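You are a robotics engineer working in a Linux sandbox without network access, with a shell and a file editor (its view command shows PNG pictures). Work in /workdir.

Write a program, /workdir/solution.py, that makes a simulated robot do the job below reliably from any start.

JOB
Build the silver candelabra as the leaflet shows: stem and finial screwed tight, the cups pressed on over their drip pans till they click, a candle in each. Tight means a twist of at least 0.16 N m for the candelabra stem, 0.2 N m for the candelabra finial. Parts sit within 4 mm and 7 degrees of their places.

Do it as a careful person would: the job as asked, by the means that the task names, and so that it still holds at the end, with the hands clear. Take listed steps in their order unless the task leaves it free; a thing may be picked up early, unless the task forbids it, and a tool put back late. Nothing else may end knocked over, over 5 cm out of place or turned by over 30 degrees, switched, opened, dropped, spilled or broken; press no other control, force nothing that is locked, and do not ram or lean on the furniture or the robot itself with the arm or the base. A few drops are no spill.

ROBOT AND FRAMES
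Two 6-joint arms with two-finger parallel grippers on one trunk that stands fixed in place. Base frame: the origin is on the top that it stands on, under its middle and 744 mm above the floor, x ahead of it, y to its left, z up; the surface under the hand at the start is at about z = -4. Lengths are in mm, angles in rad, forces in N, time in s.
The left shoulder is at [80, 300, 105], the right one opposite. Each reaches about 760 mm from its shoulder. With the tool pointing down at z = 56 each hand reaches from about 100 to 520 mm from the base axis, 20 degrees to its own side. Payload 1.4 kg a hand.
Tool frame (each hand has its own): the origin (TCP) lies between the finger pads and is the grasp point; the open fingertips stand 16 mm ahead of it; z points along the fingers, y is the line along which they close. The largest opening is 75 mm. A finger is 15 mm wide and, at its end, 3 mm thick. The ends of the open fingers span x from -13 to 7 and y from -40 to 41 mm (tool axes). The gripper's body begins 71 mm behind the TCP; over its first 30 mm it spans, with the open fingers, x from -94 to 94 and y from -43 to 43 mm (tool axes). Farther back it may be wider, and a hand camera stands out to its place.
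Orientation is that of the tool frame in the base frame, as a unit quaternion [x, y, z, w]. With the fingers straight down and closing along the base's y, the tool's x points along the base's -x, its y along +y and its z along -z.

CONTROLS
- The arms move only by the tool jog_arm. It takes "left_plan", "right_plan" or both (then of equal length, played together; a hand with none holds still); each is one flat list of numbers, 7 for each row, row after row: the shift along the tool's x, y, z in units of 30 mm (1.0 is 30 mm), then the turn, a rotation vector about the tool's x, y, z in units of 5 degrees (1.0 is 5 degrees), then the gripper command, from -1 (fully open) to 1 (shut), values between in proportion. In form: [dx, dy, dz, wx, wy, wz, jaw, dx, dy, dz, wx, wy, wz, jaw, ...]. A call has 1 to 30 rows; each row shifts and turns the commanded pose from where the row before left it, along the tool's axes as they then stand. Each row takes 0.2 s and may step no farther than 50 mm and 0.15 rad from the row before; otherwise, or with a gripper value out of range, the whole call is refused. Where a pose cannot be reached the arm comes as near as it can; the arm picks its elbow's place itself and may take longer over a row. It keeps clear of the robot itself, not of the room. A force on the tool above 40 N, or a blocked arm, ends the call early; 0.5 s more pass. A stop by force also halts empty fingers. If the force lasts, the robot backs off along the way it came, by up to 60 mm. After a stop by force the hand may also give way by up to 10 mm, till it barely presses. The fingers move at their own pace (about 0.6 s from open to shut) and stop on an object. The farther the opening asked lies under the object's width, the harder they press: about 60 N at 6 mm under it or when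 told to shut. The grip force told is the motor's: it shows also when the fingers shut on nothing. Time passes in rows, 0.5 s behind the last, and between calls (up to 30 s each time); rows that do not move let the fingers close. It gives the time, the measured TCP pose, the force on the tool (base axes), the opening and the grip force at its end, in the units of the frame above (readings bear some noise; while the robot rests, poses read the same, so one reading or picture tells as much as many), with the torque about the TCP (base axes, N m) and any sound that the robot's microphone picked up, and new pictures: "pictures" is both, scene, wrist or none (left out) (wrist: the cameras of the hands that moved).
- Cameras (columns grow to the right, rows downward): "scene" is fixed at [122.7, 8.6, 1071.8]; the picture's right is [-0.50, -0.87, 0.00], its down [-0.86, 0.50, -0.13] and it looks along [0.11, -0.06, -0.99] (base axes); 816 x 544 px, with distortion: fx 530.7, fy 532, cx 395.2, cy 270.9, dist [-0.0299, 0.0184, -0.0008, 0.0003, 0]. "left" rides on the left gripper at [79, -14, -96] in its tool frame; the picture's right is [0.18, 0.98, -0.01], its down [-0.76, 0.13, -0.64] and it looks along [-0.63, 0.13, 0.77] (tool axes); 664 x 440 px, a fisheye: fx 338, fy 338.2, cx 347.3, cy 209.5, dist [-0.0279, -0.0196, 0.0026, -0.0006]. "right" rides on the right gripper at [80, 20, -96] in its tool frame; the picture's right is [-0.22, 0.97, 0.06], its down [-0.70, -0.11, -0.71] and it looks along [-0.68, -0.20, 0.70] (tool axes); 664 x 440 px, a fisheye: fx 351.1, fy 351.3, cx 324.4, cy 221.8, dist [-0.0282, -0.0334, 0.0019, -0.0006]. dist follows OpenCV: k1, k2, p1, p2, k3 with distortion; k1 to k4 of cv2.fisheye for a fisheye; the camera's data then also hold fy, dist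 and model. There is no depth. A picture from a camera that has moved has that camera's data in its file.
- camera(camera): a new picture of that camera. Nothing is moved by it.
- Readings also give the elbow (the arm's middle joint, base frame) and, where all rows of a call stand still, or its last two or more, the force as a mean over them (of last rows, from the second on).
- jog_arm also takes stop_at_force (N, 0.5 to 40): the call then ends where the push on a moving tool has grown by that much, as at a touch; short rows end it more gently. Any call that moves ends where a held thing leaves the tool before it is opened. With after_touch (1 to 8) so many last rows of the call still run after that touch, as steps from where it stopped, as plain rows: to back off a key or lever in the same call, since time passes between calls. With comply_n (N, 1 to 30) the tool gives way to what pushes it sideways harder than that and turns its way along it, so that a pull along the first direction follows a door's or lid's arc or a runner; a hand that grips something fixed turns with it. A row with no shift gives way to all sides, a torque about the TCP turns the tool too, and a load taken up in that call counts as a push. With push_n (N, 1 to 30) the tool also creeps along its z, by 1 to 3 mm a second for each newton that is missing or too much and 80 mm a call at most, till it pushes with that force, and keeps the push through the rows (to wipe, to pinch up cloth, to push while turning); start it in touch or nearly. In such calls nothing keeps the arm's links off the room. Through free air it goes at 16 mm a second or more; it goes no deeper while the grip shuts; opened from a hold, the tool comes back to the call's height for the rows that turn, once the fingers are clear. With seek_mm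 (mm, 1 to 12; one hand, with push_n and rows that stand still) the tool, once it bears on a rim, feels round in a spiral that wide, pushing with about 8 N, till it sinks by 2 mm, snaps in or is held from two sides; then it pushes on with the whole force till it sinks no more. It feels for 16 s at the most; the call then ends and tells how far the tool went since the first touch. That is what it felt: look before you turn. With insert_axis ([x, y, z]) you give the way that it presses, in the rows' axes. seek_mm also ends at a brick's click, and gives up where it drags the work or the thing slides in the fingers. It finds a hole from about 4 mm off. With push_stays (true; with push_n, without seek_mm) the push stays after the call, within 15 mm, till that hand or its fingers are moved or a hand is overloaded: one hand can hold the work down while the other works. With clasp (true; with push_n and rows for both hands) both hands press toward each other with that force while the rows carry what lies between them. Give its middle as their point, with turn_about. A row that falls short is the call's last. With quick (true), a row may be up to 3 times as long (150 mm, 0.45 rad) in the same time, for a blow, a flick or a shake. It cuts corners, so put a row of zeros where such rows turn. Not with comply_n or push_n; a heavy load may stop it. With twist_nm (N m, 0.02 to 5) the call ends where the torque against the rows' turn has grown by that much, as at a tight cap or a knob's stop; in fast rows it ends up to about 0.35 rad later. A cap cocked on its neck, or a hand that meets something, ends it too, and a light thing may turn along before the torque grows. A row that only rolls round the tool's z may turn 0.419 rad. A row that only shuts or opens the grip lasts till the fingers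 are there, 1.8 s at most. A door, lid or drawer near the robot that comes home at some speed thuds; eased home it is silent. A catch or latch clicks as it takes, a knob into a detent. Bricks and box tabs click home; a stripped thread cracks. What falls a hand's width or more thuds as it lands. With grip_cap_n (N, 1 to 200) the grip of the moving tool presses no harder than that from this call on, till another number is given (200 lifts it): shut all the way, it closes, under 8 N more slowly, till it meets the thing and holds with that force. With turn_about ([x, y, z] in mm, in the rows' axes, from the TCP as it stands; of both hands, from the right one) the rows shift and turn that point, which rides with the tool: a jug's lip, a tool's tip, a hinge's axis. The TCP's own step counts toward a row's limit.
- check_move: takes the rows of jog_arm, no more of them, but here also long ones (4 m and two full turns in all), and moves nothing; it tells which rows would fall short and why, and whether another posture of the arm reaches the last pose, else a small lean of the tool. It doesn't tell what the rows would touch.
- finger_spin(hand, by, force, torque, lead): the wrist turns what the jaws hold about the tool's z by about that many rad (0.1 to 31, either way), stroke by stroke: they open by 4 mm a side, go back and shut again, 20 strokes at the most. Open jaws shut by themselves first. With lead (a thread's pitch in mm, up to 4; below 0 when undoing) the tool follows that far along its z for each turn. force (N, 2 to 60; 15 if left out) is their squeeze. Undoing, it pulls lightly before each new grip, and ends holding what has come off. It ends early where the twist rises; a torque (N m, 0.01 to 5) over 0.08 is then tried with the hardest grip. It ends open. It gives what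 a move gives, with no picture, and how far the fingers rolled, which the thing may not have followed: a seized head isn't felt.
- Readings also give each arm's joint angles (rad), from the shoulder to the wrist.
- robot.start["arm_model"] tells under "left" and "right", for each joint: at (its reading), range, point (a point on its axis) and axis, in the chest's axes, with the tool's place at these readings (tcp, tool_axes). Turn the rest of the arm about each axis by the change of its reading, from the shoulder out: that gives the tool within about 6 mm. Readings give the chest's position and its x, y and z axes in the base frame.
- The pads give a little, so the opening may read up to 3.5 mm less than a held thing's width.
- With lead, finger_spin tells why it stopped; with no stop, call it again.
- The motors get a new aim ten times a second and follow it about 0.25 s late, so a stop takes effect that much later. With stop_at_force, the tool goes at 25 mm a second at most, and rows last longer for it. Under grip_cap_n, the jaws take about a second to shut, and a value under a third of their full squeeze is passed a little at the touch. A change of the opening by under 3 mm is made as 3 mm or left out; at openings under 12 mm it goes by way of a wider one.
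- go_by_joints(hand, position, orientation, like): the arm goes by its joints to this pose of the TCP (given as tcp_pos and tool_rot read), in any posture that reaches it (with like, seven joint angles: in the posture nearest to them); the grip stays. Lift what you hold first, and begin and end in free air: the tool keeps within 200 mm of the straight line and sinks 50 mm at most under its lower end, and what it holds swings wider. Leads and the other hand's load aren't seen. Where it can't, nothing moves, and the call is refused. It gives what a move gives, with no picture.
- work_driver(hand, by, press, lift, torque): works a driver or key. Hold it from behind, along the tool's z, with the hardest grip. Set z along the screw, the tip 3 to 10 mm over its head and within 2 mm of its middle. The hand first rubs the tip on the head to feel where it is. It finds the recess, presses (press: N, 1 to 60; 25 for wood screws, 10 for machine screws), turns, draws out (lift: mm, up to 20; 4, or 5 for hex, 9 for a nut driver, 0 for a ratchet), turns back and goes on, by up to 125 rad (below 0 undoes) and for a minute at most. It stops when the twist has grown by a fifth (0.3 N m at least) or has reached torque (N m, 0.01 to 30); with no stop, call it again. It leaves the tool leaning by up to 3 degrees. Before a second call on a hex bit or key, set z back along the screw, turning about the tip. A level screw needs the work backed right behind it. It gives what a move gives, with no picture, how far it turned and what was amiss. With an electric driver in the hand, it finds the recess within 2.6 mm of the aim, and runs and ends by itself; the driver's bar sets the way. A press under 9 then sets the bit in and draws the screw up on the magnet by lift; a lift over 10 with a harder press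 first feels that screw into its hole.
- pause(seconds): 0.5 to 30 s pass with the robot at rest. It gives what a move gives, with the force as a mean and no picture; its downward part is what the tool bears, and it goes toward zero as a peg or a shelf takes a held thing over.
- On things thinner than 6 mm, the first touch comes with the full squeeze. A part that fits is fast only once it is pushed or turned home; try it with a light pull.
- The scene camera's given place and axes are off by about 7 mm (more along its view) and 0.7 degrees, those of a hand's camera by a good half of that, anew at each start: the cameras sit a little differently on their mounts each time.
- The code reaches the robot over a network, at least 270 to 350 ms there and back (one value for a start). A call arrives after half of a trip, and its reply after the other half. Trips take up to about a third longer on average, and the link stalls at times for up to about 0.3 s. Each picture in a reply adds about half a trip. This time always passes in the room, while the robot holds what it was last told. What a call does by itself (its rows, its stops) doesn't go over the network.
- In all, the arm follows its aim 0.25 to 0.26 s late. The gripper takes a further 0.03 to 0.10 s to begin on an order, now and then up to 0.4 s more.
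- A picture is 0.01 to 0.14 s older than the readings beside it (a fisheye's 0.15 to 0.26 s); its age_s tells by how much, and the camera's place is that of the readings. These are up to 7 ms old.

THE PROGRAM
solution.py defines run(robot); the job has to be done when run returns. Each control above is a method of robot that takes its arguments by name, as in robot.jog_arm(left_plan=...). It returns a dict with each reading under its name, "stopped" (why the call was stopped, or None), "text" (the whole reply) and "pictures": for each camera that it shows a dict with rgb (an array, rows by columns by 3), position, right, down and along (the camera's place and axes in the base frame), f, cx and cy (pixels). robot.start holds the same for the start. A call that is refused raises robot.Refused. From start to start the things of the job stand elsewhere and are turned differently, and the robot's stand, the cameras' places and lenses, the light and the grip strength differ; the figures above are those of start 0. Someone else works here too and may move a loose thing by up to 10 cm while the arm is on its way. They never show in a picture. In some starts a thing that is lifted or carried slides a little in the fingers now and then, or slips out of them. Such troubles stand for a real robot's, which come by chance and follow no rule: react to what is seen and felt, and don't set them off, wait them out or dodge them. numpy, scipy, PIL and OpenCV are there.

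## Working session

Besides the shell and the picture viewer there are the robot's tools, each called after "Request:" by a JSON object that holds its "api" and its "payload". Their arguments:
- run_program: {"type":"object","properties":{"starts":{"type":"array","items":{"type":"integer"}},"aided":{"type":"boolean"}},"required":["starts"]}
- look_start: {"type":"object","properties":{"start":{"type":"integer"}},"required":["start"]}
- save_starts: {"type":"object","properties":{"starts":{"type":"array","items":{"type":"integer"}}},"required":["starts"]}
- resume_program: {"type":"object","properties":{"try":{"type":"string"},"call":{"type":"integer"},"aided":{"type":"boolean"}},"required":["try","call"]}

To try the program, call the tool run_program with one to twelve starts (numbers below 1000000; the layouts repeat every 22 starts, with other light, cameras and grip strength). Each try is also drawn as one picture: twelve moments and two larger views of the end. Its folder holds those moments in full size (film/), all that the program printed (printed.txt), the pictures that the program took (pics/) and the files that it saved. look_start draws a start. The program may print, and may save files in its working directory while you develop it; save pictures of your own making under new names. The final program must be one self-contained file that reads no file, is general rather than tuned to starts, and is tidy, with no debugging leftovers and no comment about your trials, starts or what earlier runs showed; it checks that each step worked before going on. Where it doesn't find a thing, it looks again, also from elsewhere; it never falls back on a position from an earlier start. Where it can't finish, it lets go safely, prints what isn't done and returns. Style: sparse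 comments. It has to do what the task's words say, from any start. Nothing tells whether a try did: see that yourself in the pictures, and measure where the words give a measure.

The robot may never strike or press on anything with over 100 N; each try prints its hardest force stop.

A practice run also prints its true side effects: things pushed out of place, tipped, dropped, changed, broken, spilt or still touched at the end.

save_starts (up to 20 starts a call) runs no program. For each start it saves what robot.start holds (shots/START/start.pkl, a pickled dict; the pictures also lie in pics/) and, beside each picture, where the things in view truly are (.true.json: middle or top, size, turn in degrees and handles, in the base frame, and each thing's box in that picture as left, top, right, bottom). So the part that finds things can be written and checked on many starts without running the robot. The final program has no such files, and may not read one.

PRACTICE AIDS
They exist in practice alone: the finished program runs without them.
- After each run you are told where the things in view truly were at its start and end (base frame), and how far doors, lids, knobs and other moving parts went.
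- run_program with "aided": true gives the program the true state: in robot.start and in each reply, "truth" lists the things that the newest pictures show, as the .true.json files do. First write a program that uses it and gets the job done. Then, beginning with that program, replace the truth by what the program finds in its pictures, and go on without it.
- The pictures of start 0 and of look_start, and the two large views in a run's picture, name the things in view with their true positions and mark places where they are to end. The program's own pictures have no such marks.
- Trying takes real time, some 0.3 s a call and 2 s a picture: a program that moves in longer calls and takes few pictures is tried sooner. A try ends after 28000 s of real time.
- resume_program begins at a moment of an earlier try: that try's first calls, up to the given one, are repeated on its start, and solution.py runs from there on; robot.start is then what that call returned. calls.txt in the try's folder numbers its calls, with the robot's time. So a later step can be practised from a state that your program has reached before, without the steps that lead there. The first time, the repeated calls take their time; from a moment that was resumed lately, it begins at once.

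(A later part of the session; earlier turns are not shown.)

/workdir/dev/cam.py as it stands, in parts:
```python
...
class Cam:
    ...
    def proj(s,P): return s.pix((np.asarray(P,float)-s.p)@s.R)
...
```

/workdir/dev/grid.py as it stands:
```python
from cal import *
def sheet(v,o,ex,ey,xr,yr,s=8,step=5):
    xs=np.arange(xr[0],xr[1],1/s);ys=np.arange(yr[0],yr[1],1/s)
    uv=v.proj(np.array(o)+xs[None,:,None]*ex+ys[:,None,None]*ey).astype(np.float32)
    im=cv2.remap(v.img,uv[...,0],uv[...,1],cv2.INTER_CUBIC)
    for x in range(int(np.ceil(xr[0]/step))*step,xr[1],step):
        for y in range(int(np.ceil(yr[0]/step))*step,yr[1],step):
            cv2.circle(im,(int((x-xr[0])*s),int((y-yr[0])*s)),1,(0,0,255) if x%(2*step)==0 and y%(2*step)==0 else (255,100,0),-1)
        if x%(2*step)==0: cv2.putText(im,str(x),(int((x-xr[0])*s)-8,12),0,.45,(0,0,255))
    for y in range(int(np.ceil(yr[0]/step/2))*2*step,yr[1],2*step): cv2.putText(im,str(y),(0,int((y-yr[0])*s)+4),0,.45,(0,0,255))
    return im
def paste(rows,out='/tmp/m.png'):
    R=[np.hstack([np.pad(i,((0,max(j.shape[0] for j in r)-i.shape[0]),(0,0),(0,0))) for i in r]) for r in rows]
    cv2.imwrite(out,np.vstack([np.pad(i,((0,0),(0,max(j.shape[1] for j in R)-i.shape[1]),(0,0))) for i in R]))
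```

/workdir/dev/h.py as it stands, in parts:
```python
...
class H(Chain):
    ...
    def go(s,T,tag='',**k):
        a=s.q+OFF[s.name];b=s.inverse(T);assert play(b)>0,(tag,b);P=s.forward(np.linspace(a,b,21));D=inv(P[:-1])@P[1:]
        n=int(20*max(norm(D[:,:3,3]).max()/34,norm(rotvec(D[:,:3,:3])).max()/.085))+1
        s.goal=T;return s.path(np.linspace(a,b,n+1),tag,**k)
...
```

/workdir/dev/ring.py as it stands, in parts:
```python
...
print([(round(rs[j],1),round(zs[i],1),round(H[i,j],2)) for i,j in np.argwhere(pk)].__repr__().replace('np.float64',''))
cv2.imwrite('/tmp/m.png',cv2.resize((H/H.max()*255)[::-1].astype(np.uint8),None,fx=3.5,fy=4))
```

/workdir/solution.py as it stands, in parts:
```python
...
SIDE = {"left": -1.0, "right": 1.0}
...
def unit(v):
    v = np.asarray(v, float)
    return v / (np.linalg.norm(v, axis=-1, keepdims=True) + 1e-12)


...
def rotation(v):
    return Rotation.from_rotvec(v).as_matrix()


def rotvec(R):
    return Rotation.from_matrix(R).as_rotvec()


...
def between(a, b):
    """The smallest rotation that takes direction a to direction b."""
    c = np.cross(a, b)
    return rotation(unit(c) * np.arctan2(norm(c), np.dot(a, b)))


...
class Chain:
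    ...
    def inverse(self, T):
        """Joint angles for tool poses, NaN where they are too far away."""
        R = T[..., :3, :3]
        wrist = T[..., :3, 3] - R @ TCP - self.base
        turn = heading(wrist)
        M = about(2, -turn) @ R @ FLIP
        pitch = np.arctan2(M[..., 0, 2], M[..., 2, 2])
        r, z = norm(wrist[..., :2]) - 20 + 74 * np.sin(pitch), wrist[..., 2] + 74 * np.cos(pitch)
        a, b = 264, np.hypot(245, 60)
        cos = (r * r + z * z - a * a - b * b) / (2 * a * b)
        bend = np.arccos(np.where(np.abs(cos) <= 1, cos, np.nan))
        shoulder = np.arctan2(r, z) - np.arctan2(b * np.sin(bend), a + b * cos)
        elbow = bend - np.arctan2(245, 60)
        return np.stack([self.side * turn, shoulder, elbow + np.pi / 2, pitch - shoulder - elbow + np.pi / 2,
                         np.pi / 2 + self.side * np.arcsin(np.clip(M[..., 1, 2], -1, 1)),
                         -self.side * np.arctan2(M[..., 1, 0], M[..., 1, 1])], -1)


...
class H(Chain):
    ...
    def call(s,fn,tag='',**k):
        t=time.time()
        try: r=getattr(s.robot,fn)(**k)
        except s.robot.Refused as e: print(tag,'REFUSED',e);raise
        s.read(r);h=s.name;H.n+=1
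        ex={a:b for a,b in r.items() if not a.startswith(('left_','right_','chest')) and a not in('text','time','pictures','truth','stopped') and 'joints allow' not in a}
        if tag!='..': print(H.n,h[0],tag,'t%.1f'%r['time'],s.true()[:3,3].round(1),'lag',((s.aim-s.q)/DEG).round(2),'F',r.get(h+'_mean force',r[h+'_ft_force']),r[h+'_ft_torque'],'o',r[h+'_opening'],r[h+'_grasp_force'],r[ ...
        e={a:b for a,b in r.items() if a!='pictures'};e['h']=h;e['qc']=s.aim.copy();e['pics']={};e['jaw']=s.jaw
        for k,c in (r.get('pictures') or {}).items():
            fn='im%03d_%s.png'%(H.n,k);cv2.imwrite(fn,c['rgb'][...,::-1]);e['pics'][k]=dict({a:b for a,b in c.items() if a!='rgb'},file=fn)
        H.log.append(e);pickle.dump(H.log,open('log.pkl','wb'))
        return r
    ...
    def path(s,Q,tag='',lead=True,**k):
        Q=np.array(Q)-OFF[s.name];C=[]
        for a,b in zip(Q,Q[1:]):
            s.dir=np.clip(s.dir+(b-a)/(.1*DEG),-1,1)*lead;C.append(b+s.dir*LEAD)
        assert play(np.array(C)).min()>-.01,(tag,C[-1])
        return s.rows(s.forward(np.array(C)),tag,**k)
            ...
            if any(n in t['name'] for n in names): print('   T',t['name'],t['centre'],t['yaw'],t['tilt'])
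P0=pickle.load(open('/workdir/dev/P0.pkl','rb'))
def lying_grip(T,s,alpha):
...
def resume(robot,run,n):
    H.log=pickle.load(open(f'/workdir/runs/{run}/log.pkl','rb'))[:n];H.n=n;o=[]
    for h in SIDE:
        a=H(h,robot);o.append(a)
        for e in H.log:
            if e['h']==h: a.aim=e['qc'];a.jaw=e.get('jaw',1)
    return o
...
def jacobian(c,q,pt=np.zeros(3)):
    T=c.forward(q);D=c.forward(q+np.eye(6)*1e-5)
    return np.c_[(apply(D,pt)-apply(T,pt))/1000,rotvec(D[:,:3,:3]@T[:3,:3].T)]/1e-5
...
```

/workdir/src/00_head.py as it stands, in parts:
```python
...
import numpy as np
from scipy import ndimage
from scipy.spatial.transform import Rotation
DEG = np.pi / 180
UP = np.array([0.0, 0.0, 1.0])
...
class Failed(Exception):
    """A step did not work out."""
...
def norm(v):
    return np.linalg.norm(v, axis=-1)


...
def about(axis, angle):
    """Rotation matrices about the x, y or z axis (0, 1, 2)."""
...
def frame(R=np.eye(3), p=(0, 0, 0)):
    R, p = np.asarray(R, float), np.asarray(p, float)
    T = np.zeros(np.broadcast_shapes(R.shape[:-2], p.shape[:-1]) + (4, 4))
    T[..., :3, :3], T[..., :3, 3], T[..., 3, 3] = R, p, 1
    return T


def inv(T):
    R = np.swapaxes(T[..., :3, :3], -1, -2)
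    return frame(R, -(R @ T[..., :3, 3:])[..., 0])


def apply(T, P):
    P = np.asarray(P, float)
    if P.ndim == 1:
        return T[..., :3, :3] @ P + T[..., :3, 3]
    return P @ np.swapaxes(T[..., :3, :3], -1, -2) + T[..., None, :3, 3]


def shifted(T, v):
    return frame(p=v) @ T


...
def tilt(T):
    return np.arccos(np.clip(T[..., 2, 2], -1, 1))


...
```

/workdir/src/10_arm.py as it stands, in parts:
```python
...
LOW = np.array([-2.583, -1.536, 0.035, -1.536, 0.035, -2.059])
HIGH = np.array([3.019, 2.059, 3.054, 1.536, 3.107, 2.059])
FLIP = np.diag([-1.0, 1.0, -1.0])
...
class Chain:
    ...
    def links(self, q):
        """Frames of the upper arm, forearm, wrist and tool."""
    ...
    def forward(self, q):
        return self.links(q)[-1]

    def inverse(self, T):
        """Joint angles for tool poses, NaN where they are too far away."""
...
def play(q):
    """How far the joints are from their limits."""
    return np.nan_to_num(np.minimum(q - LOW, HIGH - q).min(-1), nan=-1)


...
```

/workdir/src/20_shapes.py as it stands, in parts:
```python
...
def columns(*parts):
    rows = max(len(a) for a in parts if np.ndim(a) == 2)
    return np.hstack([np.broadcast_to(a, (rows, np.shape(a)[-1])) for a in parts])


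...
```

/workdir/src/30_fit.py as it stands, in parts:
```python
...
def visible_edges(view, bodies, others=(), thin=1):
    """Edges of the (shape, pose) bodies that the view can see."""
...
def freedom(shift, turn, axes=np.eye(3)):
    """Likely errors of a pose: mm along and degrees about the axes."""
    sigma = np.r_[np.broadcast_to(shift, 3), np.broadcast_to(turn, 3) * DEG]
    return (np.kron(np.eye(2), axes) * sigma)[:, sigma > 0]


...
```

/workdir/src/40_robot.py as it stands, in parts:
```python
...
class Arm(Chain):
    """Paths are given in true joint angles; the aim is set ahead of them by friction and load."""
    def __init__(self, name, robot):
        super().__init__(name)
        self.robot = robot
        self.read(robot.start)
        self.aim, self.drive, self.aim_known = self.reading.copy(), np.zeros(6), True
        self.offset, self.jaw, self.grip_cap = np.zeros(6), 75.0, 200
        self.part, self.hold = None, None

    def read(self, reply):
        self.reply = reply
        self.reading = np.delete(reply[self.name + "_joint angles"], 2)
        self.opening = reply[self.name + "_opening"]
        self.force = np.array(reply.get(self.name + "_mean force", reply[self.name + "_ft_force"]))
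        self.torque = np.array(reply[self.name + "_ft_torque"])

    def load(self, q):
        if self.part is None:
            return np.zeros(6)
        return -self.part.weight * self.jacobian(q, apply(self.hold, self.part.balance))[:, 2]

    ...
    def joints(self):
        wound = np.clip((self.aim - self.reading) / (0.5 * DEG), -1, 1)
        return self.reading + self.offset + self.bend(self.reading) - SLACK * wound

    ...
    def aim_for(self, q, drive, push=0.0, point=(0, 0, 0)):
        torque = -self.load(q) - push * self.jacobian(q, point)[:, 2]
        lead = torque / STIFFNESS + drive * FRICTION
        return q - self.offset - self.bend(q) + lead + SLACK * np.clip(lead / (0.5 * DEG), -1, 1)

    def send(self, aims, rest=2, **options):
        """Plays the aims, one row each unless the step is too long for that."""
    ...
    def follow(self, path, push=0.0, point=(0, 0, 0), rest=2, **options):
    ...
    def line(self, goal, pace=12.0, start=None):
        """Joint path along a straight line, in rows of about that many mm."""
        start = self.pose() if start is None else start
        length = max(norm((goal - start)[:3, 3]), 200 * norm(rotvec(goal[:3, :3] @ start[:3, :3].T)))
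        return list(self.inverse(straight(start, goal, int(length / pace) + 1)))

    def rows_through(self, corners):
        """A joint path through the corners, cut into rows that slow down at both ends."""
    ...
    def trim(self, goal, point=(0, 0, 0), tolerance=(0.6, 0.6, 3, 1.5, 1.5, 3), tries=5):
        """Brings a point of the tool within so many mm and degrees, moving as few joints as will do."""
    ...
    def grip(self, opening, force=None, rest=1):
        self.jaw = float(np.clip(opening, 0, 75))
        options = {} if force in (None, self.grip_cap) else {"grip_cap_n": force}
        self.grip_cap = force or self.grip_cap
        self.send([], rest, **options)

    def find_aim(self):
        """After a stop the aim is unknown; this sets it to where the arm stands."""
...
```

```bash
cd /workdir && cat > src/28_view.py <<'E'


# ---------------------------------------------------------------- pictures

class Block:
    """A convex solid that can stand in the way of a camera."""

    def __init__(self, corners):
        self.corners = np.array(corners, float)
        self.planes = ConvexHull(self.corners).equations

    def hides(self, P, eye, slack):
        a, b = (X @ self.planes[:, :3].T + self.planes[:, 3] - slack for X in (P, eye))
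        t = a / (a - b + 1e-9)
        return np.where(a > b, t, 0).max(1, initial=0) < np.where(a < b, t, 1).min(1, initial=1)


FINGER_CORNERS = np.array([(x, y, z) for z, far, thick in ((16, -6, 3), (-50, -80, 28), (-66, -80, 28))
                           for x in (far, 7.5) for y in (0, thick)])
FINGERS = {side: Block(FINGER_CORNERS * [1, side, 1]) for side in (-1, 1)}
PALM = Block(list(itertools.product((-94, 12), (-62, 62), (-60, -110))))


class View:
    def __init__(self, picture):
        self.rgb = np.asarray(picture["rgb"])
        self.f = np.array([picture["f"], picture.get("fy", picture["f"])])
        self.middle = np.array([picture["cx"], picture["cy"]])
        self.k = np.array(picture.get("dist", [0] * 5), float)
        self.fisheye = picture.get("model") == "fisheye"
        u, _, v = np.linalg.svd(np.array([picture["right"], picture["down"], picture["along"]]).T)
        self.pose = frame(u @ v, picture["position"])
        self.clutter, self.edges = [], None

    def ride_on(self, tool, mount, opening):
        self.pose = tool @ mount
        self.clutter = [(FINGERS[s], tool @ frame(p=(0, s * opening / 2, 0))) for s in (-1, 1)] + [(PALM, tool)]

    @property
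    def eye(self):
        return self.pose[:3, 3]

    def local(self, P):
        return (P - self.eye) @ self.pose[:3, :3]

    def pixels(self, X):
        k = self.k
        if self.fisheye:
            r = np.hypot(X[..., 0], X[..., 1]) + 1e-9
            t = np.minimum(np.arctan2(r, X[..., 2]), 1.35)
            gain = t * np.polyval([*k[::-1], 1], t * t) / r
            return X[..., :2] * gain[..., None] * self.f + self.middle
        x, y = (np.clip(X[..., i] / np.maximum(X[..., 2], 1e-3), -2, 2) for i in (0, 1))
        r2 = x * x + y * y
        gain = np.polyval([k[4], k[1], k[0], 1], r2) + 2 * k[2] * y + 2 * k[3] * x
        return np.stack([x * gain + k[3] * r2, y * gain + k[2] * r2], -1) * self.f + self.middle

    def project(self, P):
        return self.pixels(self.local(P))

    def lit(self):
        """The mask of the lens's image circle."""
        mask = np.zeros(self.rgb.shape[:2], np.uint8)
        bright = cv2.blur(self.rgb.max(-1), (5, 5)) > 12
        cv2.fillConvexPoly(mask, cv2.convexHull(np.argwhere(bright)[:, ::-1].astype(np.int32)), 1)
        return cv2.erode(mask, np.ones((9, 9)), borderValue=0)

    def tensor(self):
        """Gradient tensor of brightness and colour: energy, two oriented parts, validity."""
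        if self.edges is None:
            L = np.log(self.rgb.astype(np.float32) + 25)
            colour = np.dstack([5 * (L[..., 0] - L[..., 1]), 2.5 * (L[..., 2] - L[..., 1])])
            C = np.dstack([blur(L.mean(-1), 0.6), blur(colour, 1.0)]) / (0.04 * 32)
            gx, gy = cv2.Scharr(C, cv2.CV_32F, 1, 0), cv2.Scharr(C, cv2.CV_32F, 0, 1)
            xx, yy, xy = (gx * gx).sum(-1), (gy * gy).sum(-1), (gx * gy).sum(-1)
            self.edges = np.dstack([xx + yy, xx - yy, 2 * xy, np.ones_like(xx)]) * self.lit()[..., None]
        return self.edges


def blur(image, sigma):
    return cv2.GaussianBlur(image, (0, 0), sigma)


def sample(image, uv):
    return cv2.remap(image, uv.astype(np.float32), None, cv2.INTER_LINEAR)
E
sed -i 's/^from scipy import ndimage$/from scipy import ndimage\nfrom scipy.spatial import ConvexHull/' src/00_head.py
cat > src/26_grasps.py <<'E'
WEIGHT = {"foot": 20, "stem": 3.6, "hub": 1.3, "finial": 1.6, "arm": 0.8, "pan": 0.4, "cup": 0.7, "candle": 0.25}
BALANCE = {"stem": (0, 0, 45), "finial": (0, 0, 31), "arm": (42, 0, 13)}


class Part:
    def __init__(self, kind, pose):
        self.kind, self.pose, self.shape, self.weight = kind, pose, SHAPES[kind], WEIGHT[kind]
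        self.balance = np.array(BALANCE.get(kind, self.shape.centre), float)
        self.placed = False

    @property
    def centre(self):
        return apply(self.pose, self.shape.centre)

    @property
    def body(self):
        return self.shape, self.pose


# ---------------------------------------------------------------- ways to take hold

def across(lean, sink=None):
    """The tool gripping a rod that runs up the z axis, leaning so many degrees from straight above.

    The fingertips pass the rod's middle by sink mm."""
    R = about(1, lean * DEG) @ FLIP
    if sink is None:
        return frame(R) @ frame(p=(1, 0, -7))
    corner = R @ np.array([[7.5, 0, 16], [-6, 0, 16]]).T
    side = np.sign(lean)
    return frame(R, (-side * (sink + (side * corner[0]).min()), 0, -(R @ [0, 0, 16 - sink])[2]))


class Grasps:
    """Tool poses in the part's frame, by kind of hold and by the part's symmetry."""

    def __init__(self, holds, turns, force=200, spare=9):
        poses, self.width, self.cost = (np.array(a) for a in zip(*holds))
        self.poses = frame(about(2, np.arange(turns) * 2 * np.pi / turns)) @ poses[:, None]
        self.force, self.opening = force, np.minimum(self.width + 2 * spare, 75)


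def round_holds(height, width, leans, sink=None):
    return [(shifted(across(s * lean, sink if lean > 48 else None), height * UP), width, (lean / 60) ** 2)
            for lean in leans for s in (-1, 1)]


def arm_holds():
    holds = []
    for x, z, slope, cost in ((29, 14.4, -53, 0), (37, 3.9, -53, 0.1), (48, -4.4, -20, 0.4), (55, -6, 0, 0.6),
                              (63, -3.6, 25, 0.8)):
        station = frame(about(1, (90 - slope) * DEG), (x, 0, z))
        for roll, lean, sink in itertools.product((0, 45, 78, 90, 102, 135), (60, 75, 90, 105, 120), (3.5, 5.5)):
            for half, s in itertools.product((0, 180), (-1, 1)):
                pose = station @ frame(about(2, (roll + half) * DEG)) @ across(s * lean, sink)
                holds.append((pose, 7.2, cost + 0.4 * (5.5 - sink) + 0.3 * abs(lean - 90) / 30))
    return holds


LEANS = (20, 30, 40, 53, 57, 61, 66, 72, 80, 90)
GRASPS = {
    "stem": Grasps(round_holds(45, 28.4, LEANS, 11), 24),
    "hub": Grasps(round_holds(13, 55.6, (5, 15, 25, 35, 45)), 4),
    "finial": Grasps(round_holds(40, 26, LEANS, 10), 24),
    "arm": Grasps(arm_holds(), 1, spare=6),
    "pan": Grasps(round_holds(8.5, 52, (5, 12, 19, 26, 33, 40)), 24, force=25),
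    "cup": Grasps(round_holds(29, 27, LEANS, 10), 24),
    "candle": Grasps(round_holds(62, 20, LEANS, 7), 24, force=15),
}
E
cat > src/50_room.py <<'E'


# ---------------------------------------------------------------- keeping clear

def finger_points():
    points = []
    for z in (16, 11, 5, -2, -9, -16, -24, -33, -43, -54):
        edge = np.interp(-z, [-16, -5, 2, 15, 30, 40, 47], [-6, -13, -18, -32, -50, -70, -94])
        for x in np.linspace(edge, 7.5, int((7.5 - edge) / (9.5 - 0.2 * z)) + 2):
            points += [(x, 0, z), (x, min(8.6 - 0.35 * z, 26), z)]
    return np.array(points)


def beads(a, b, count, radius):
    return columns(np.linspace(a, b, count), [radius])


FINGER_POINTS = finger_points()


def arm_balls(arm, q):
    """Centres and radii of balls that cover the arm, the hand and its camera."""
    camera = (88, 17 * arm.side, -106)
    by_link = ([beads((0, 0, 0), (0, 0, 264), 7, 42)],
               [beads((50, 0, 55), (245, 0, 60), 6, 36)],
               [beads((50, 0, -74), (78, 0, -74), 2, 35), beads((40, 0, -25), (40, 0, -25), 1, 30)],
               [beads((-44, 0, -95), (-44, 0, -175), 4, 32), beads(camera, camera, 1, 20),
                beads((0, 0, -110), camera, 5, 9)] + [beads((-84, y, -74), (-3, y, -74), 5, 12) for y in (-33, 0, 33)])
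    by_link = [np.vstack(balls) for balls in by_link]
    return (np.concatenate([apply(T, balls[:, :3]) for T, balls in zip(arm.links(q), by_link)], -2),
            np.concatenate([balls[:, 3] for balls in by_link]))


class Room:
    """The table, the parts on it, and all else as a map of heights."""
    CELL, CORNER, SIZE = 8.0, np.array([-120.0, -920.0]), (124, 214)

    def __init__(self, arms):
        self.arms, self.parts = arms, []
        self.set_map(0.0, np.zeros(self.SIZE), np.zeros(self.SIZE))

    def set_map(self, table, floor, heights):
        self.table, self.floor, self.heights = table, table + floor, heights
        solid = (np.arange(48) + 0.5) * self.CELL < heights[..., None]
        solid[0, 0, 0] = True
        self.gap = (ndimage.distance_transform_edt(~solid) - 0.5 * ndimage.distance_transform_edt(solid)) * self.CELL

    def cells(self, P):
        at = ((P - [*self.CORNER, self.table]) / self.CELL).astype(int)
        return tuple(np.moveaxis(np.clip(at, 0, np.array(self.gap.shape) - 1), -1, 0))

    def distance(self, P, reach, parts):
        """Distance from points to the nearest thing; beyond their reach it may be too large."""
        at = self.cells(P)
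        mast = norm(P[..., :2]) - np.where(P[..., 2] < 40, 55, 30)
        d = np.min([self.gap[at], P[..., 2] - self.floor[at[:2]], mast], axis=0)
        for part in parts:
            offset = P - part.centre
            near = np.einsum("...i,...i", offset, offset) < (part.shape.radius + reach) ** 2
            if near.any():
                d[near] = np.minimum(d[near], part.shape.distance(apply(inv(part.pose), P[near])))
        return d

    def clearance(self, arm, Q, opening, parts=None, carrying=False):
        """Room around the arm in each posture, in units of what is needed; under 0 it touches."""
        parts = [p for p in self.parts if p is not arm.part] if parts is None else parts
        tool = arm.forward(Q)
        finger = FINGER_POINTS + np.broadcast_to(opening, len(Q))[:, None, None] * [0, 0.5, 0]
        balls, radii = arm_balls(arm, Q)
        points = [balls[:, 3:], apply(tool, finger), apply(tool, finger * [1, -1, 1])]
        need = [np.where(radii[3:] > 30, 10, 6), *[1 + 0.06 * norm(FINGER_POINTS - 16 * UP)] * 2]
        if carrying and arm.part is not None:
            points.append(apply(tool @ arm.hold, arm.part.shape.sparse[::3]))
            need.append(np.full(points[-1].shape[1], 6))
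        P, need = np.concatenate(points, 1), np.concatenate(need)
        size = np.r_[radii[3:], np.zeros(len(need) - len(radii) + 3)]
        d = self.distance(P, size + 3 * need, parts)
        other = next(a for a in self.arms if a is not arm)
        coarse = np.r_[:len(radii) - 3, len(radii) - 3:len(need):9]
        for centres, radius, which in ((*arm_balls(other, other.joints()), coarse),
                                       (balls[:, :6], radii[:6] + 8, coarse[10:]),
                                       (np.array([a.base - 65 * UP for a in self.arms]), 60, coarse[4:])):
            gaps = norm(P[:, which, None] - centres[..., None, :, :]) - radius
            d[:, which] = np.minimum(d[:, which], gaps.min(-1) - 8)
        return ((d - size) / need).min(1)

    def route(self, arm, goal, tried=0):
        """Corners of a joint path to the goal."""
        start, rng = arm.joints(), np.random.default_rng(tried)
        opening = max(arm.opening, arm.jaw)
        ends = self.clearance(arm, np.array([start, goal]), opening, carrying=True)

        def shortfall(corners):
            Q = np.vstack([np.linspace(a, b, int(np.abs((a - b) * [2, 2, 2, 1, 1, 1]).max() / 0.08) + 2)
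                           for a, b in zip(corners, corners[1:])])
            wanted = np.minimum(ends[0] + 8 * norm(Q - start), ends[1] + 8 * norm(Q - goal)) - 0.5
            return np.max(np.minimum(wanted, 3) - self.clearance(arm, Q, opening, carrying=True))

        best = (shortfall([start, goal]) if not tried else np.inf, [start, goal])
        for attempt in range(150):
            if best[0] <= attempt / 100:
                break
            shares = np.array([[0.5]] if attempt % 2 else [[0.15], [0.85]])
            vias = start + shares * (goal - start)
            vias += min(1, 0.2 + attempt / 40) * (rng.normal(0, 0.35, vias.shape) + [0, -0.5, -0.15, 0, 0, 0])
            vias = np.clip(vias, np.maximum(LOW + 0.1, [-9, -0.6, 0.5, -9, -9, -9]), HIGH - 0.1)
            corners = [start, *vias, goal]
            if np.abs(arm.inverse(arm.forward(vias)) - vias).max() < 1e-3:
                best = min(best, (shortfall(corners), corners), key=lambda b: b[0])
        if best[0] > 2.7:
            raise Failed("there is no clear way")
        return np.array(best[1])


# ---------------------------------------------------------------- choosing holds

BACK = frame(p=(0, 0, -45))


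def strain(q):
    """The cost of postures near the joints' ends or stretched out."""
    stretched = np.maximum(0.62 - q[..., 2], 0) / 0.2 + np.maximum(np.abs(q[..., 4] - np.pi / 2) - 0.9, 0) / 0.3
    return np.where(play(q) > 0.04, np.maximum(1 - play(q) / 0.25, 0) ** 2 + stretched ** 2, np.inf)


def crowding(clearance):
    return np.maximum(2.5 - clearance, 0) ** 2 / 3 + 8 * np.maximum(0.3 - clearance, 0)


def hold_costs(room, arm, part, pose, lift, wanted=True):
    """What it costs this arm to have the part at that pose in each grasp, and to come and go."""
    grasps = GRASPS[part.kind]
    tool = pose @ grasps.poses
    Q = arm.inverse(np.stack([tool, tool @ BACK, shifted(tool, lift * UP)]))
    cost = strain(Q).max(0) + (tool[..., 2, 1] / 0.25) ** 2 * (tilt(pose) > 0.6)
    cost[~np.broadcast_to(wanted, len(cost)) | False] = np.inf
    cost[(cost > 9) | (tool[..., 2, 2] > 0.2)] = np.inf
    others = [p for p in room.parts if p is not part and norm(p.centre - pose[:3, 3]) < 450]
    for q, parts in ((Q[0], others + [Part(part.kind, pose)]), (Q[1], others), (Q[2], others)):
        at = np.nonzero(cost < 20)
        if len(at[0]):
            cost[at] += crowding(room.clearance(arm, q[at], grasps.opening[at[0]], parts))
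    return np.where(cost < 20, cost, np.inf)
E
```

```text
(no output)
```

```bash
cd /workdir && sed -i 's/    cost\[~np.broadcast_to(wanted, len(cost)) | False\] = np.inf/    cost[~np.broadcast_to(wanted, len(cost))] = np.inf/' src/50_room.py && python3 - <<'E'
s=open('/workdir/src/40_robot.py').read()
s=s.replace("""        self.part, self.hold = None, None
""","""        self.part, self.hold = None, None
        self.mount = inv(self.forward(self.reading)) @ View(robot.start["pictures"][name]).pose
""")
open('/workdir/src/40_robot.py','w').write(s)
E
cat > src/70_hands.py <<'E'


# ---------------------------------------------------------------- handling parts

PARKED = np.array([-0.45, -0.35, 1.85, 1.05, np.pi / 2, 0])


class Hands:
    def __init__(self, robot):
        self.robot = robot
        self.arms = [Arm(name, robot) for name in SIDE]
        self.room = Room(self.arms)

    def look(self, arm):
        arm.send([], 1, pictures="wrist")
        view = View(arm.reply["pictures"][arm.name])
        view.ride_on(arm.pose(), arm.mount, arm.opening)
        return view

    def move(self, arm, q):
        for tried in range(3):
            if not arm.aim_known:
                arm.find_aim()
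            try:
                return arm.follow(arm.rows_through(self.room.route(arm, q, tried)))
            except Failed:
                if tried == 2:
                    raise

    def park(self, arm):
        if np.abs(arm.joints() - PARKED).max() > 0.1:
            self.move(arm, PARKED)

    def neighbours(self, *parts):
        return [p.body for p in self.room.parts if p not in parts and norm(p.centre - parts[0].centre) < 200]

    def pick(self, arm, part, grasp):
        grasps = GRASPS[part.kind]
        arm.jaw = grasps.opening[grasp[0]]
        self.move(arm, arm.inverse(part.pose @ grasps.poses[grasp] @ BACK))
        view = self.look(arm)
        part.pose, score = fit([view], part.shape, part.pose, freedom([3, 3, 1], [1, 1, 3]), self.neighbours(part))
        tool = part.pose @ grasps.poses[grasp]
        arm.follow(arm.line(tool, 8), rest=1)
        arm.trim(tool, (0, 0, 10), (2, 2, 1.5, 3, 3, 3), 2)
        arm.grip(0, grasps.force, rest=3)
        arm.part, arm.hold = part, inv(arm.pose()) @ part.pose
        arm.follow(arm.line(shifted(tool, 40 * UP)))
        self.find_hold(arm, self.look(arm), 2)

    def find_hold(self, arm, view, doubt=1.0):
        part, tool = arm.part, arm.pose()
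        free = freedom(doubt * np.array([1.5, 0.7, 1.5]), doubt * np.array([1.5, 3, 1.5]), tool[:3, :3])
        part.pose, score = fit([view], part.shape, tool @ arm.hold, free, centre=apply(inv(arm.hold), (0, 0, 8)))
        arm.hold = inv(tool) @ part.pose
        return score

    def release(self, arm):
        part, tool = arm.part, arm.pose()
        arm.part, arm.drive = None, np.zeros(6)
        arm.send([arm.reading], 1)
        arm.grip(arm.opening + (10 if part.kind == "arm" else 16))
        arm.follow(arm.line(tool @ BACK, 10))
E
cat > dev/hook.py <<'E'


import pickle,time,os
np.set_printoptions(precision=1,suppress=True,linewidth=200)
def overlay(v,bodies,n=330,others=()):
    P,T,w=visible_edges(v,bodies,[*others,*v.clutter]);A=np.vstack([apply(p,s.sparse) for s,p in bodies]);P0=(A.min(0)+A.max(0))/2
    z=unit(P0-v.eye);x=unit(np.cross(v.pose[:3,1],z));y=np.cross(z,x);Dd=norm(P0-v.eye)
    pr=lambda Q:np.c_[Q@x,Q@y]*(Dd/(Q@z))[:,None]
    half=np.abs(pr(A-v.eye)).max()*1.15
    g=np.linspace(-half,half,n);uv=v.project(P0+g[None,:,None]*x+g[:,None,None]*y).astype(np.float32)
    im=cv2.remap(np.ascontiguousarray(v.rgb[...,::-1]),uv[...,0],uv[...,1],cv2.INTER_CUBIC)
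    for a,b in zip((pr(P-v.eye)/half+1)/2*(n-1),w): cv2.circle(im,tuple(np.round(a*8).astype(int).tolist()),5,(0,0,255) if b==1 else (0,200,0),-1,cv2.LINE_AA,3)
    return im
class Spy:
    n=0;t0=time.time();truth=[];now=0;busy=0
    def __init__(s,robot): s.r=robot;s.start=dict(robot.start);s.Refused=robot.Refused
    def __getattr__(s,name):
        def f(**k):
            t=time.time();Spy.n+=1;r=getattr(s.r,name)(**k);Spy.busy+=time.time()-t;Spy.now=r.get('time',Spy.now)
            if r.get('pictures'): Spy.truth=r.get('truth') or []
            ex={a:b for a,b in r.items() if not a.startswith(('left_','right_','chest')) and a not in('text','time','pictures','truth','taken') and 'joints allow' not in a and b}
            if ex: note('!!',ex)
            return r
        return f
def note(*a):
    with open('log.txt','a') as f: print('%d t%.0f'%(Spy.n,Spy.now),*a,file=f)
def say(*names):
    for t in Spy.truth:
        if any(n in t['name'] for n in names): note('   T',t['name'],t['centre'],t['yaw'],t['tilt'])
def state(a,tag=''): note(a.name[0],tag,a.pose()[:3,3],'lag',(a.aim-a.reading)/DEG,'F',a.force,(a.torque*100).round().astype(int),'o',a.opening)
_fit=fit
def fit(views,group,pose,free,others=(),*a,**k):
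    T,s=_fit(views,group,pose,free,others,*a,**k)
    if len(views)==1 and free.shape[1] and not k.get('thin',1)>1:
        g=[(group,np.eye(4))] if isinstance(group,Shape) else group;nm=[n for n in SHAPES if SHAPES[n] is g[-1][0]][0]+('+' if len(g)>1 else '')
        c=apply(g[-1][1],g[-1][0].centre);note('  fit',nm,'%.2f'%s,apply(T,c)-apply(pose,c),rotvec(T[:3,:3]@pose[:3,:3].T)/DEG)
        cv2.imwrite('f%04d_%s.jpg'%(Spy.n,nm),overlay(views[0],[(sh,T@o) for sh,o in g],others=others))
    return T,s
_look=Hands.look
def look(self,arm):
    v=_look(self,arm)
    pickle.dump(dict(pic=dict(arm.reply['pictures'][arm.name],rgb=cv2.imencode('.png',v.rgb[...,::-1])[1]),tool=arm.pose(),mount=arm.mount,opening=arm.opening,hold=arm.hold,held=arm.part and arm.part.kind,arm=arm.name,q=arm.joints(),offset=arm.offset,truth=Spy.truth,parts=[(p.kind,p.pose,p.placed) for p in self.room.parts]),open('v%04d.pkl'%Spy.n,'wb'))
    return v
Hands.look=look
def save(J):
    R=J.room;ix=lambda p:('part',R.parts.index(p)) if isinstance(p,Part) and p in R.parts else None if isinstance(p,Part) else p
    pickle.dump(dict(arms=[{k:ix(v) for k,v in a.__dict__.items() if k not in('robot','reply')} for a in J.arms],map=(R.table,(R.floor-R.table).astype(np.int8),R.heights.astype(np.int16)),
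      parts=[{k:ix(v) for k,v in p.__dict__.items() if k not in('shape','views')} for p in R.parts]),open('s%04d.pkl'%Spy.n,'wb'))
def restore(cls,robot,path):
    robot=Spy(robot);robot.start['pictures']=pickle.load(open('/workdir/shots/0/start.pkl','rb'))['pictures'];J=cls(robot);S=pickle.load(open('/workdir/runs/'+path,'rb'));Spy.n=int(path[-8:-4])
    J.room.set_map(*S['map']);J.room.parts[:]=[Part(d['kind'],d['pose']) for d in S['parts']]
    for o,d in zip(J.arms+J.room.parts,S['arms']+S['parts']): o.__dict__.update({k:J.room.parts[v[1]] if isinstance(v,tuple) and v[:1]==('part',) else v for k,v in d.items()})
    return J
E
cat > dev/build.sh <<'E'
cd /workdir; cat src/*.py dev/hook.py $(for f in $@; do echo dev/$f.py; done) > solution.py; python3 -c "import runpy;runpy.run_path('solution.py')"
E
cat > dev/x0.py <<'E'
def setup(robot):
    robot=Spy(robot);robot.start['pictures']=pickle.load(open('/workdir/shots/0/start.pkl','rb'))['pictures'];J=Hands(robot);Spy.n=88
    S=pickle.load(open('/workdir/shots/0/start.pkl','rb'));P0=pickle.load(open('/workdir/dev/P0.pkl','rb'));log=pickle.load(open('/workdir/runs/012_start0/log.pkl','rb'))
    for a,o,t,r in zip(J.arms,([.9,-.17,-.2,-1.15,1.03,.83],[-.4,-.2,.2,-.2,.65,2.63]),([2.4,-1,-6.9],[2.5,-.7,-2.2]),([-.42,-.3,0],[-.22,.26,.06])):
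        M=inv(a.forward(np.delete(S[a.name+'_joint angles'],2)))@View(S['pictures'][a.name]).pose
        a.mount=frame(rotation(np.array(r)*DEG)@M[:3,:3],M[:3,3]+t);a.offset=np.array(o)*DEG;a.aim=[e['qc'] for e in log if e['h']==a.name][-1];a.jaw=a.opening
    F=frame(p=[422.6,-21,-4]);P=J.room.parts
    P+=[Part('foot',F),Part('stem',shifted(F,34*UP))]+[Part(k,T) for k in ('hub','finial','arm','pan','cup','candle') for T in P0[k]]
    P+=[Part('pan',frame(p=p)) for p in ([222,-206,12],[463,-199,12])]+[Part('candle',frame(p=p)) for p in ([224,-329,4],[387,-353,4],[467,-351,4])]
    for c,az in (([184,-121,9],-122),):
        R=about(2,az*DEG)@about(1,77*DEG);P.append(Part('cup',frame(R,c-R@SHAPES['cup'].centre)))
    X,Y=np.meshgrid(*[Room.CORNER[i]+8*np.arange(Room.SIZE[i])+4 for i in (0,1)],indexing='ij')
    J.room.set_map(-4,8*((X>170)&(X<510)&((abs(Y+270)<110)|(abs(Y-240)<105))),np.clip((X-505)*2.5,0,300)*(abs(Y)<215))
    return J
def choose(J,part,seat,mouth,arms=None):
    o=[]
    for a in arms or J.arms:
        A=hold_costs(J.room,a,part,part.pose,40);B=hold_costs(J.room,a,part,seat,mouth+20,np.isfinite(A.min(1)));c=A.min(1)+B.min(1)+GRASPS[part.kind].cost;k=c.argmin()
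        o.append((c[k],a,(k,A[k].argmin()),(k,B[k].argmin())));note(part.kind,a.name,'pick %.1f both %.1f'%(A.min(),c[k]),k,(seat@GRASPS[part.kind].poses[k,B[k].argmin()])[:3,[0,2]].T.ravel())
    return min(o,key=lambda t:t[0])[1:]
def aligned(arm,seat):
    p=arm.pose()@arm.hold
    if arm.part.kind in('arm','hub'): return seat
    return frame(between(p[:3,2],seat[:3,2])@p[:3,:3],seat[:3,3])
def refit(J,view,group,free):
    B=group[0].pose;T,s=fit([view],[(p.shape,inv(B)@p.pose) for p in group],B,free,J.neighbours(*group))
    for p in group: p.pose=T@inv(B)@p.pose
def bring(J,part,host,rel,mouth,group,arms=None):
    arm,g,h=choose(J,part,host.pose@rel,mouth,arms);J.park([a for a in J.arms if a is not arm][0]);J.pick(arm,part,g);state(arm,'picked');G=GRASPS[part.kind].poses
    arm.hold=arm.hold@G[g]@inv(G[h]);J.move(arm,arm.inverse(shifted(host.pose@rel,(mouth+20)*UP)@inv(arm.hold)))
    v=J.look(arm);J.find_hold(arm,v);refit(J,v,group,freedom([2,2,1.5],0));save(J);return arm
def insert(J,arm,host,rel,mouth,group,miss=(0,0,0),push=2,see=True):
    tipp=(0,0,-18.5) if arm.part.kind=='arm' else (0,0,0)
    for k in range(2 if see else 1):
        seat=aligned(arm,host.pose@rel);tip=apply(arm.hold,tipp);j=arm.jacobian(arm.joints(),tip)[1];dq=-6/j[2]
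        goal=shifted(seat@frame(p=mouth*UP),miss)@inv(arm.hold);q=arm.inverse(goal);q[1]-=dq;goal=arm.forward(q)
        if not k: arm.follow(arm.line(goal,5))
        n=Spy.n;arm.trim(goal,tip);note('trim',Spy.n-n,apply(arm.pose(),tip)-apply(goal,tip))
        if see and not k: v=J.look(arm);J.find_hold(arm,v,.5);refit(J,v,group,freedom([1.5,1.5,1],0));say(arm.part.kind,host.kind)
    where=lambda:apply(inv(seat),apply(arm.pose(),tip))-tipp
    def rep(t): note('  ',t,where(),'tilt',rotvec((arm.pose()@arm.hold)[:3,:3]@seat[:3,:3].T)/DEG,'F',arm.force)
    q=arm.joints();arm.drive=np.array([0,1.,0,0,0,0]);d=(where()[2]-mouth+4)/6*dq
    arm.send([arm.aim_for(q+np.eye(6)[1]*d*t,arm.drive) for t in (.25,.5,.75,1)],1);rep('shoulder')
    r=0
    for i in range(12):
        z=where()[2]
        if z<-3: break
        t=np.linspace(0,1,4 if not r else 15)[1:];lat=r*np.c_[np.cos(t*4*np.pi),np.sin(t*4*np.pi),0*t]*np.minimum(1,np.minimum(4*t,7*(1-t)))[:,None]
        arm.follow(list(arm.inverse(shifted(seat,miss)@frame(p=(z-(5*t if not r else 1+0*t))[:,None]*UP+lat)@inv(arm.hold))),push,tip,rest=1);rep('r%.1f'%r)
        if where()[2]>z-1.5:
            if where()[2]<1.5 or r>5: break
            r+=2
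        else: r=0
E
cat > dev/x1.py <<'E'
def run(robot):
    J=setup(robot);foot,stem,hub,fin=J.room.parts[:4];L,R=J.arms
    R.follow(R.line(R.pose()@BACK));rel=frame(about(2,-10*DEG),84*UP)
    arm=bring(J,hub,stem,rel,34.5,[foot,stem],[R]);insert(J,arm,stem,rel,19.7,[foot,stem]);hub.pose=arm.pose()@arm.hold;J.release(arm)
    v=J.look(arm);say('hub','stem');refit(J,v,[hub],freedom(1,[0,0,5]));save(J)
    g=[foot,stem,hub];rel=frame(p=27*UP)
    arm=bring(J,fin,hub,rel,7.5,g);insert(J,arm,hub,rel,7.5,g);fin.pose=arm.pose()@arm.hold;J.release(arm);v=J.look(arm);say('hub','finial');save(J)
E
cat > dev/mock.py <<'E'
import sys,os,pickle,io,contextlib,numpy as np,shutil
G={};exec(compile(open('/workdir/solution.py').read(),'/workdir/solution.py','exec'),G)
class M:
    class Refused(Exception): pass
    def __init__(s):
        S=pickle.load(open('/workdir/shots/0/start.pkl','rb'));s.c={h:G['Chain'](h) for h in G['SIDE']};s.start=s.r=S
        if len(sys.argv)==3: S.update(pickle.load(open(f'/workdir/runs/{sys.argv[1]}/log.pkl','rb'))[int(sys.argv[2])-1])
        if len(sys.argv)==2:
            for a in pickle.load(open(f'/workdir/runs/{sys.argv[1]}','rb'))['arms']: S[a['name']+'_joint angles']=np.insert(a['aim'],2,0)
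        for k in ('pics','h','qc','jaw'): S.pop(k,0)
    def jog_arm(s,**k):
        for h,c in s.c.items():
            T=c.forward(np.array(s.r[h+'_joint angles'])[[0,1,3,4,5,6]])
            for r in np.reshape(k.get(h+'_plan',[]),(-1,7)):
                assert np.linalg.norm(r[:3])<=5/3 and (np.linalg.norm(r[3:6])<=1.718 or np.abs(r[:5]).max()<1e-9),r
                T=T@G['frame'](G['rotation'](r[3:6]*np.radians(5)),r[:3]*30);s.r[h+'_opening']=max(20,37.5*(1-r[6]));s.r['time']+=.2
            s.r[h+'_joint angles']=np.insert(c.inverse(T),2,0)
        s.r['time']+=.85;return dict(s.r)
    def __getattr__(s,n): return lambda **k:dict(s.r)
G['_fit']=lambda v,g,p,*a,**k:(p,.5)
shutil.rmtree('/tmp/mock',ignore_errors=True);os.makedirs('/tmp/mock');os.chdir('/tmp/mock')
G['run'](M());print('mock ok')
E
export OMP_NUM_THREADS=1; sh dev/build.sh x0 x1 && time python3 dev/mock.py 012_start0 88 2>&1 | tail -8 | cut -c1-200; grep pick /tmp/mock/log.txt
```

```text
    self.move(arm, arm.inverse(part.pose @ grasps.poses[grasp] @ BACK))
    ~~~~~~~~~^^^^^^^^^^^^^^^^^^^^^^^^^^^^^^^^^^^^^^^^^^^^^^^^^^^^^^^^^^
  File "/workdir/solution.py", line 891, in move
    return arm.follow(arm.rows_through(self.room.route(arm, q, tried)))
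           ~~~~~~~~~~^^^^^^^^^^^^^^^^^^^^^^^^^^^^^^^^^^^^^^^^^^^^^^^^^^
  File "/workdir/solution.py", line 661, in follow
    raise Failed("the path is out of reach")
Failed: the path is out of reach
89 t253 hub right pick 0.0 both 1.7 6 [-0.8  0.1 -0.6  0.6 -0.1 -0.8]
98 t269 r picked [139.9  -9.4  68.5] lag [-0.4 -0.6  0.9  0.6 -1.7 -1.6] F [-4.3 -1.3 -2.5] [-2 -3 -3] o 20
121 t315 finial left pick inf both inf 0 [-0.9  0.2 -0.3  0.3 -0.1 -0.9]
121 t315 finial right pick inf both inf 0 [-0.9  0.2 -0.3  0.3 -0.1 -0.9]
real	0m1.120s
user	0m1.038s
sys	0m0.098s
```

```bash
cd /workdir && cat > dev/lib.py <<'E'
import sys,pickle,time,glob,os
for f in sorted(glob.glob('/workdir/src/*.py')): exec(compile(open(f).read(),f,'exec'))
np.set_printoptions(precision=2,suppress=True,linewidth=170)
_h=open('/workdir/dev/hook.py').read();exec(_h[_h.index('def overlay'):_h.index('class Spy')])
def paste(rows,out='/tmp/m.png'):
    R=[np.hstack([np.pad(i,((0,max(j.shape[0] for j in r)-i.shape[0]),(0,0),(0,0))) for i in r]) for r in rows if r]
    cv2.imwrite(out,np.vstack([np.pad(i,((0,0),(0,max(j.shape[1] for j in R)-i.shape[1]),(0,0))) for i in R]))
E
cd dev; python3 - <<'E'
from lib import *
T=pickle.load(open('P0.pkl','rb'))['finial'][0];G=GRASPS['finial'];tool=T@G.poses
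for h in SIDE:
  a=Chain(h)
  for k,j in np.argwhere((abs(tool[...,2,1])<.1)&(tool[...,2,2]<-.75)):
    q=a.inverse(np.stack([tool[k,j],tool[k,j]@BACK,shifted(tool[k,j],40*UP)]))
    if np.isfinite(q[0]).all(): print(h,k,q[0],play(q))
E
```

```text
left 6 [ 0.51  0.22  2.31  1.16  1.71 -0.21] [0.38 0.19 0.2 ]
left 7 [ 0.4  -0.18  2.49  1.37  1.77  2.83] [-0.77 -0.81 -0.77]
left 8 [ 0.5   0.14  2.35  1.13  1.7  -0.23] [0.41 0.22 0.23]
left 9 [ 0.37 -0.26  2.52  1.35  1.76  2.79] [-0.73 -0.77 -0.73]
left 10 [ 0.49  0.07  2.38  1.1   1.69 -0.25] [0.43 0.24 0.25]
left 11 [ 0.33 -0.35  2.56  1.32  1.75  2.74] [-0.68 -0.73 -0.68]
left 12 [ 0.47 -0.03  2.43  1.07  1.67 -0.27] [0.47 0.27 0.28]
left 13 [ 0.28 -0.45  2.6   1.3   1.73  2.68] [-0.62 -0.67 -0.62]
left 14 [ 0.45 -0.15  2.48  1.03  1.65 -0.31] [0.5  0.3  0.31]
left 15 [ 0.19 -0.58  2.65  1.27  1.7   2.58] [-0.52 -0.57 -0.52]
left 16 [ 0.41 -0.31  2.55  0.99  1.61 -0.36] [0.5  0.34 0.35]
left 17 [ 0.04 -0.74  2.71  1.24  1.64  2.41] [-0.35 -0.39 -0.35]
left 18 [ 0.33 -0.53  2.64  0.96  1.54 -0.44] [0.42 0.36 0.39]
left 19 [-0.27 -0.91  2.78  1.23  1.51  2.1 ] [-0.05  0.   -0.05]
right 6 [1.18 1.12 0.75 1.04 1.05 2.01] [0.05 0.09 0.05]
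right 8 [1.2  1.17 0.62 1.14 1.12 2.01] [ 0.04  0.09 -1.  ]
right 10 [1.22 1.25 0.43 1.28 1.18 2.02] [ 0.04 -1.   -1.  ]
```

```bash
cd /workdir && sed -i 's/(balls\[:, :6\], radii\[:6\] + 8, coarse\[10:\])/(balls[:, :6], radii[:6], coarse[10:])/' src/50_room.py && cd dev && python3 - <<'E'
from lib import *
class Rb: start=pickle.load(open('../shots/0/start.pkl','rb'))
J=Hands(Rb);T=pickle.load(open('P0.pkl','rb'))['finial'][0];G=GRASPS['finial'];tool=T@G.poses;a=J.arms[0];J.room.set_map(-4,np.zeros(Room.SIZE),np.zeros(Room.SIZE))
p=Part('finial',T)
for k,j in np.argwhere((abs(tool[...,2,1])<.1)&(tool[...,2,2]<-.75))[::2]:
    q=a.inverse(np.stack([tool[k,j],tool[k,j]@BACK,shifted(tool[k,j],40*UP)]));print(k,J.room.clearance(a,q,44,[]),J.room.clearance(a,q,44,[p]),strain(q))
print(hold_costs(J.room,a,p,T,40).min(1))
E
```

```text
6 [-1.93  0.21 -2.09] [-1.93  0.21 -2.09] [0.   0.06 0.04]
8 [-2.78 -0.52 -2.47] [-2.78 -0.52 -2.47] [0.   0.02 0.01]
10 [-3.53 -1.18 -2.76] [-3.53 -1.18 -2.76] [0. 0. 0.]
12 [-4.28 -1.86 -2.98] [-4.28 -1.86 -2.98] [0. 0. 0.]
14 [-4.78 -2.44 -3.03] [-4.78 -2.44 -3.03] [0. 0. 0.]
16 [-4.66 -3.28 -3.82] [-4.66 -3.28 -3.82] [0. 0. 0.]
18 [-4.89 -4.04 -4.4 ] [-4.89 -4.04 -4.4 ] [0. 0. 0.]
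[inf inf inf inf inf inf inf inf inf inf inf inf inf inf inf inf inf inf inf inf]
```

```bash
cd /workdir/dev && python3 - <<'E'
from grid import *
V=pickle.load(open('V0.pkl','rb'));o=[]
for v in V:
  for y in (300,-300):
    c=np.array([70,y,60.]);uv=v.proj(c).astype(int);d=c-v.p
    if v.h!='scene' and 60<uv[0]<600 and 40<uv[1]<380 and v.ok[uv[1],uv[0]] and d@v.R[:,2]>0: o.append((np.linalg.norm(d),v,y))
o.sort(key=lambda t:t[0]);print([(int(a),v.file,y) for a,v,y in o])
ims=[]
for a,v,y in o[:4]:
    d=np.array([60,y,0])-v.p;d[2]=0;d/=np.linalg.norm(d);print(d,v.p)
    ims.append(sheet(v,[60,y,0],np.cross(d,[0,0,1]),np.array([0,0,-1]),(-110,110),(-180,40),2,10))
if ims: paste([ims])
E
```

```text
[(188, '5im032_left.png', 300), (194, '5im035_left.png', 300), (297, 'im057_left.png', 300), (313, 'im058_left.png', 300), (331, 'im044_right.png', -300), (347, 'im053_left.png', 300), (391, 'im046_right.png', -300)]
[-1.    0.09  0.  ] [154.32 291.83 228.61]
[-1.    0.02  0.  ] [143.88 298.42 239.66]
[-0.74  0.67  0.  ] [226.62 147.99 262.46]
[-0.84  0.54  0.  ] [277.94 160.01 248.75]
```

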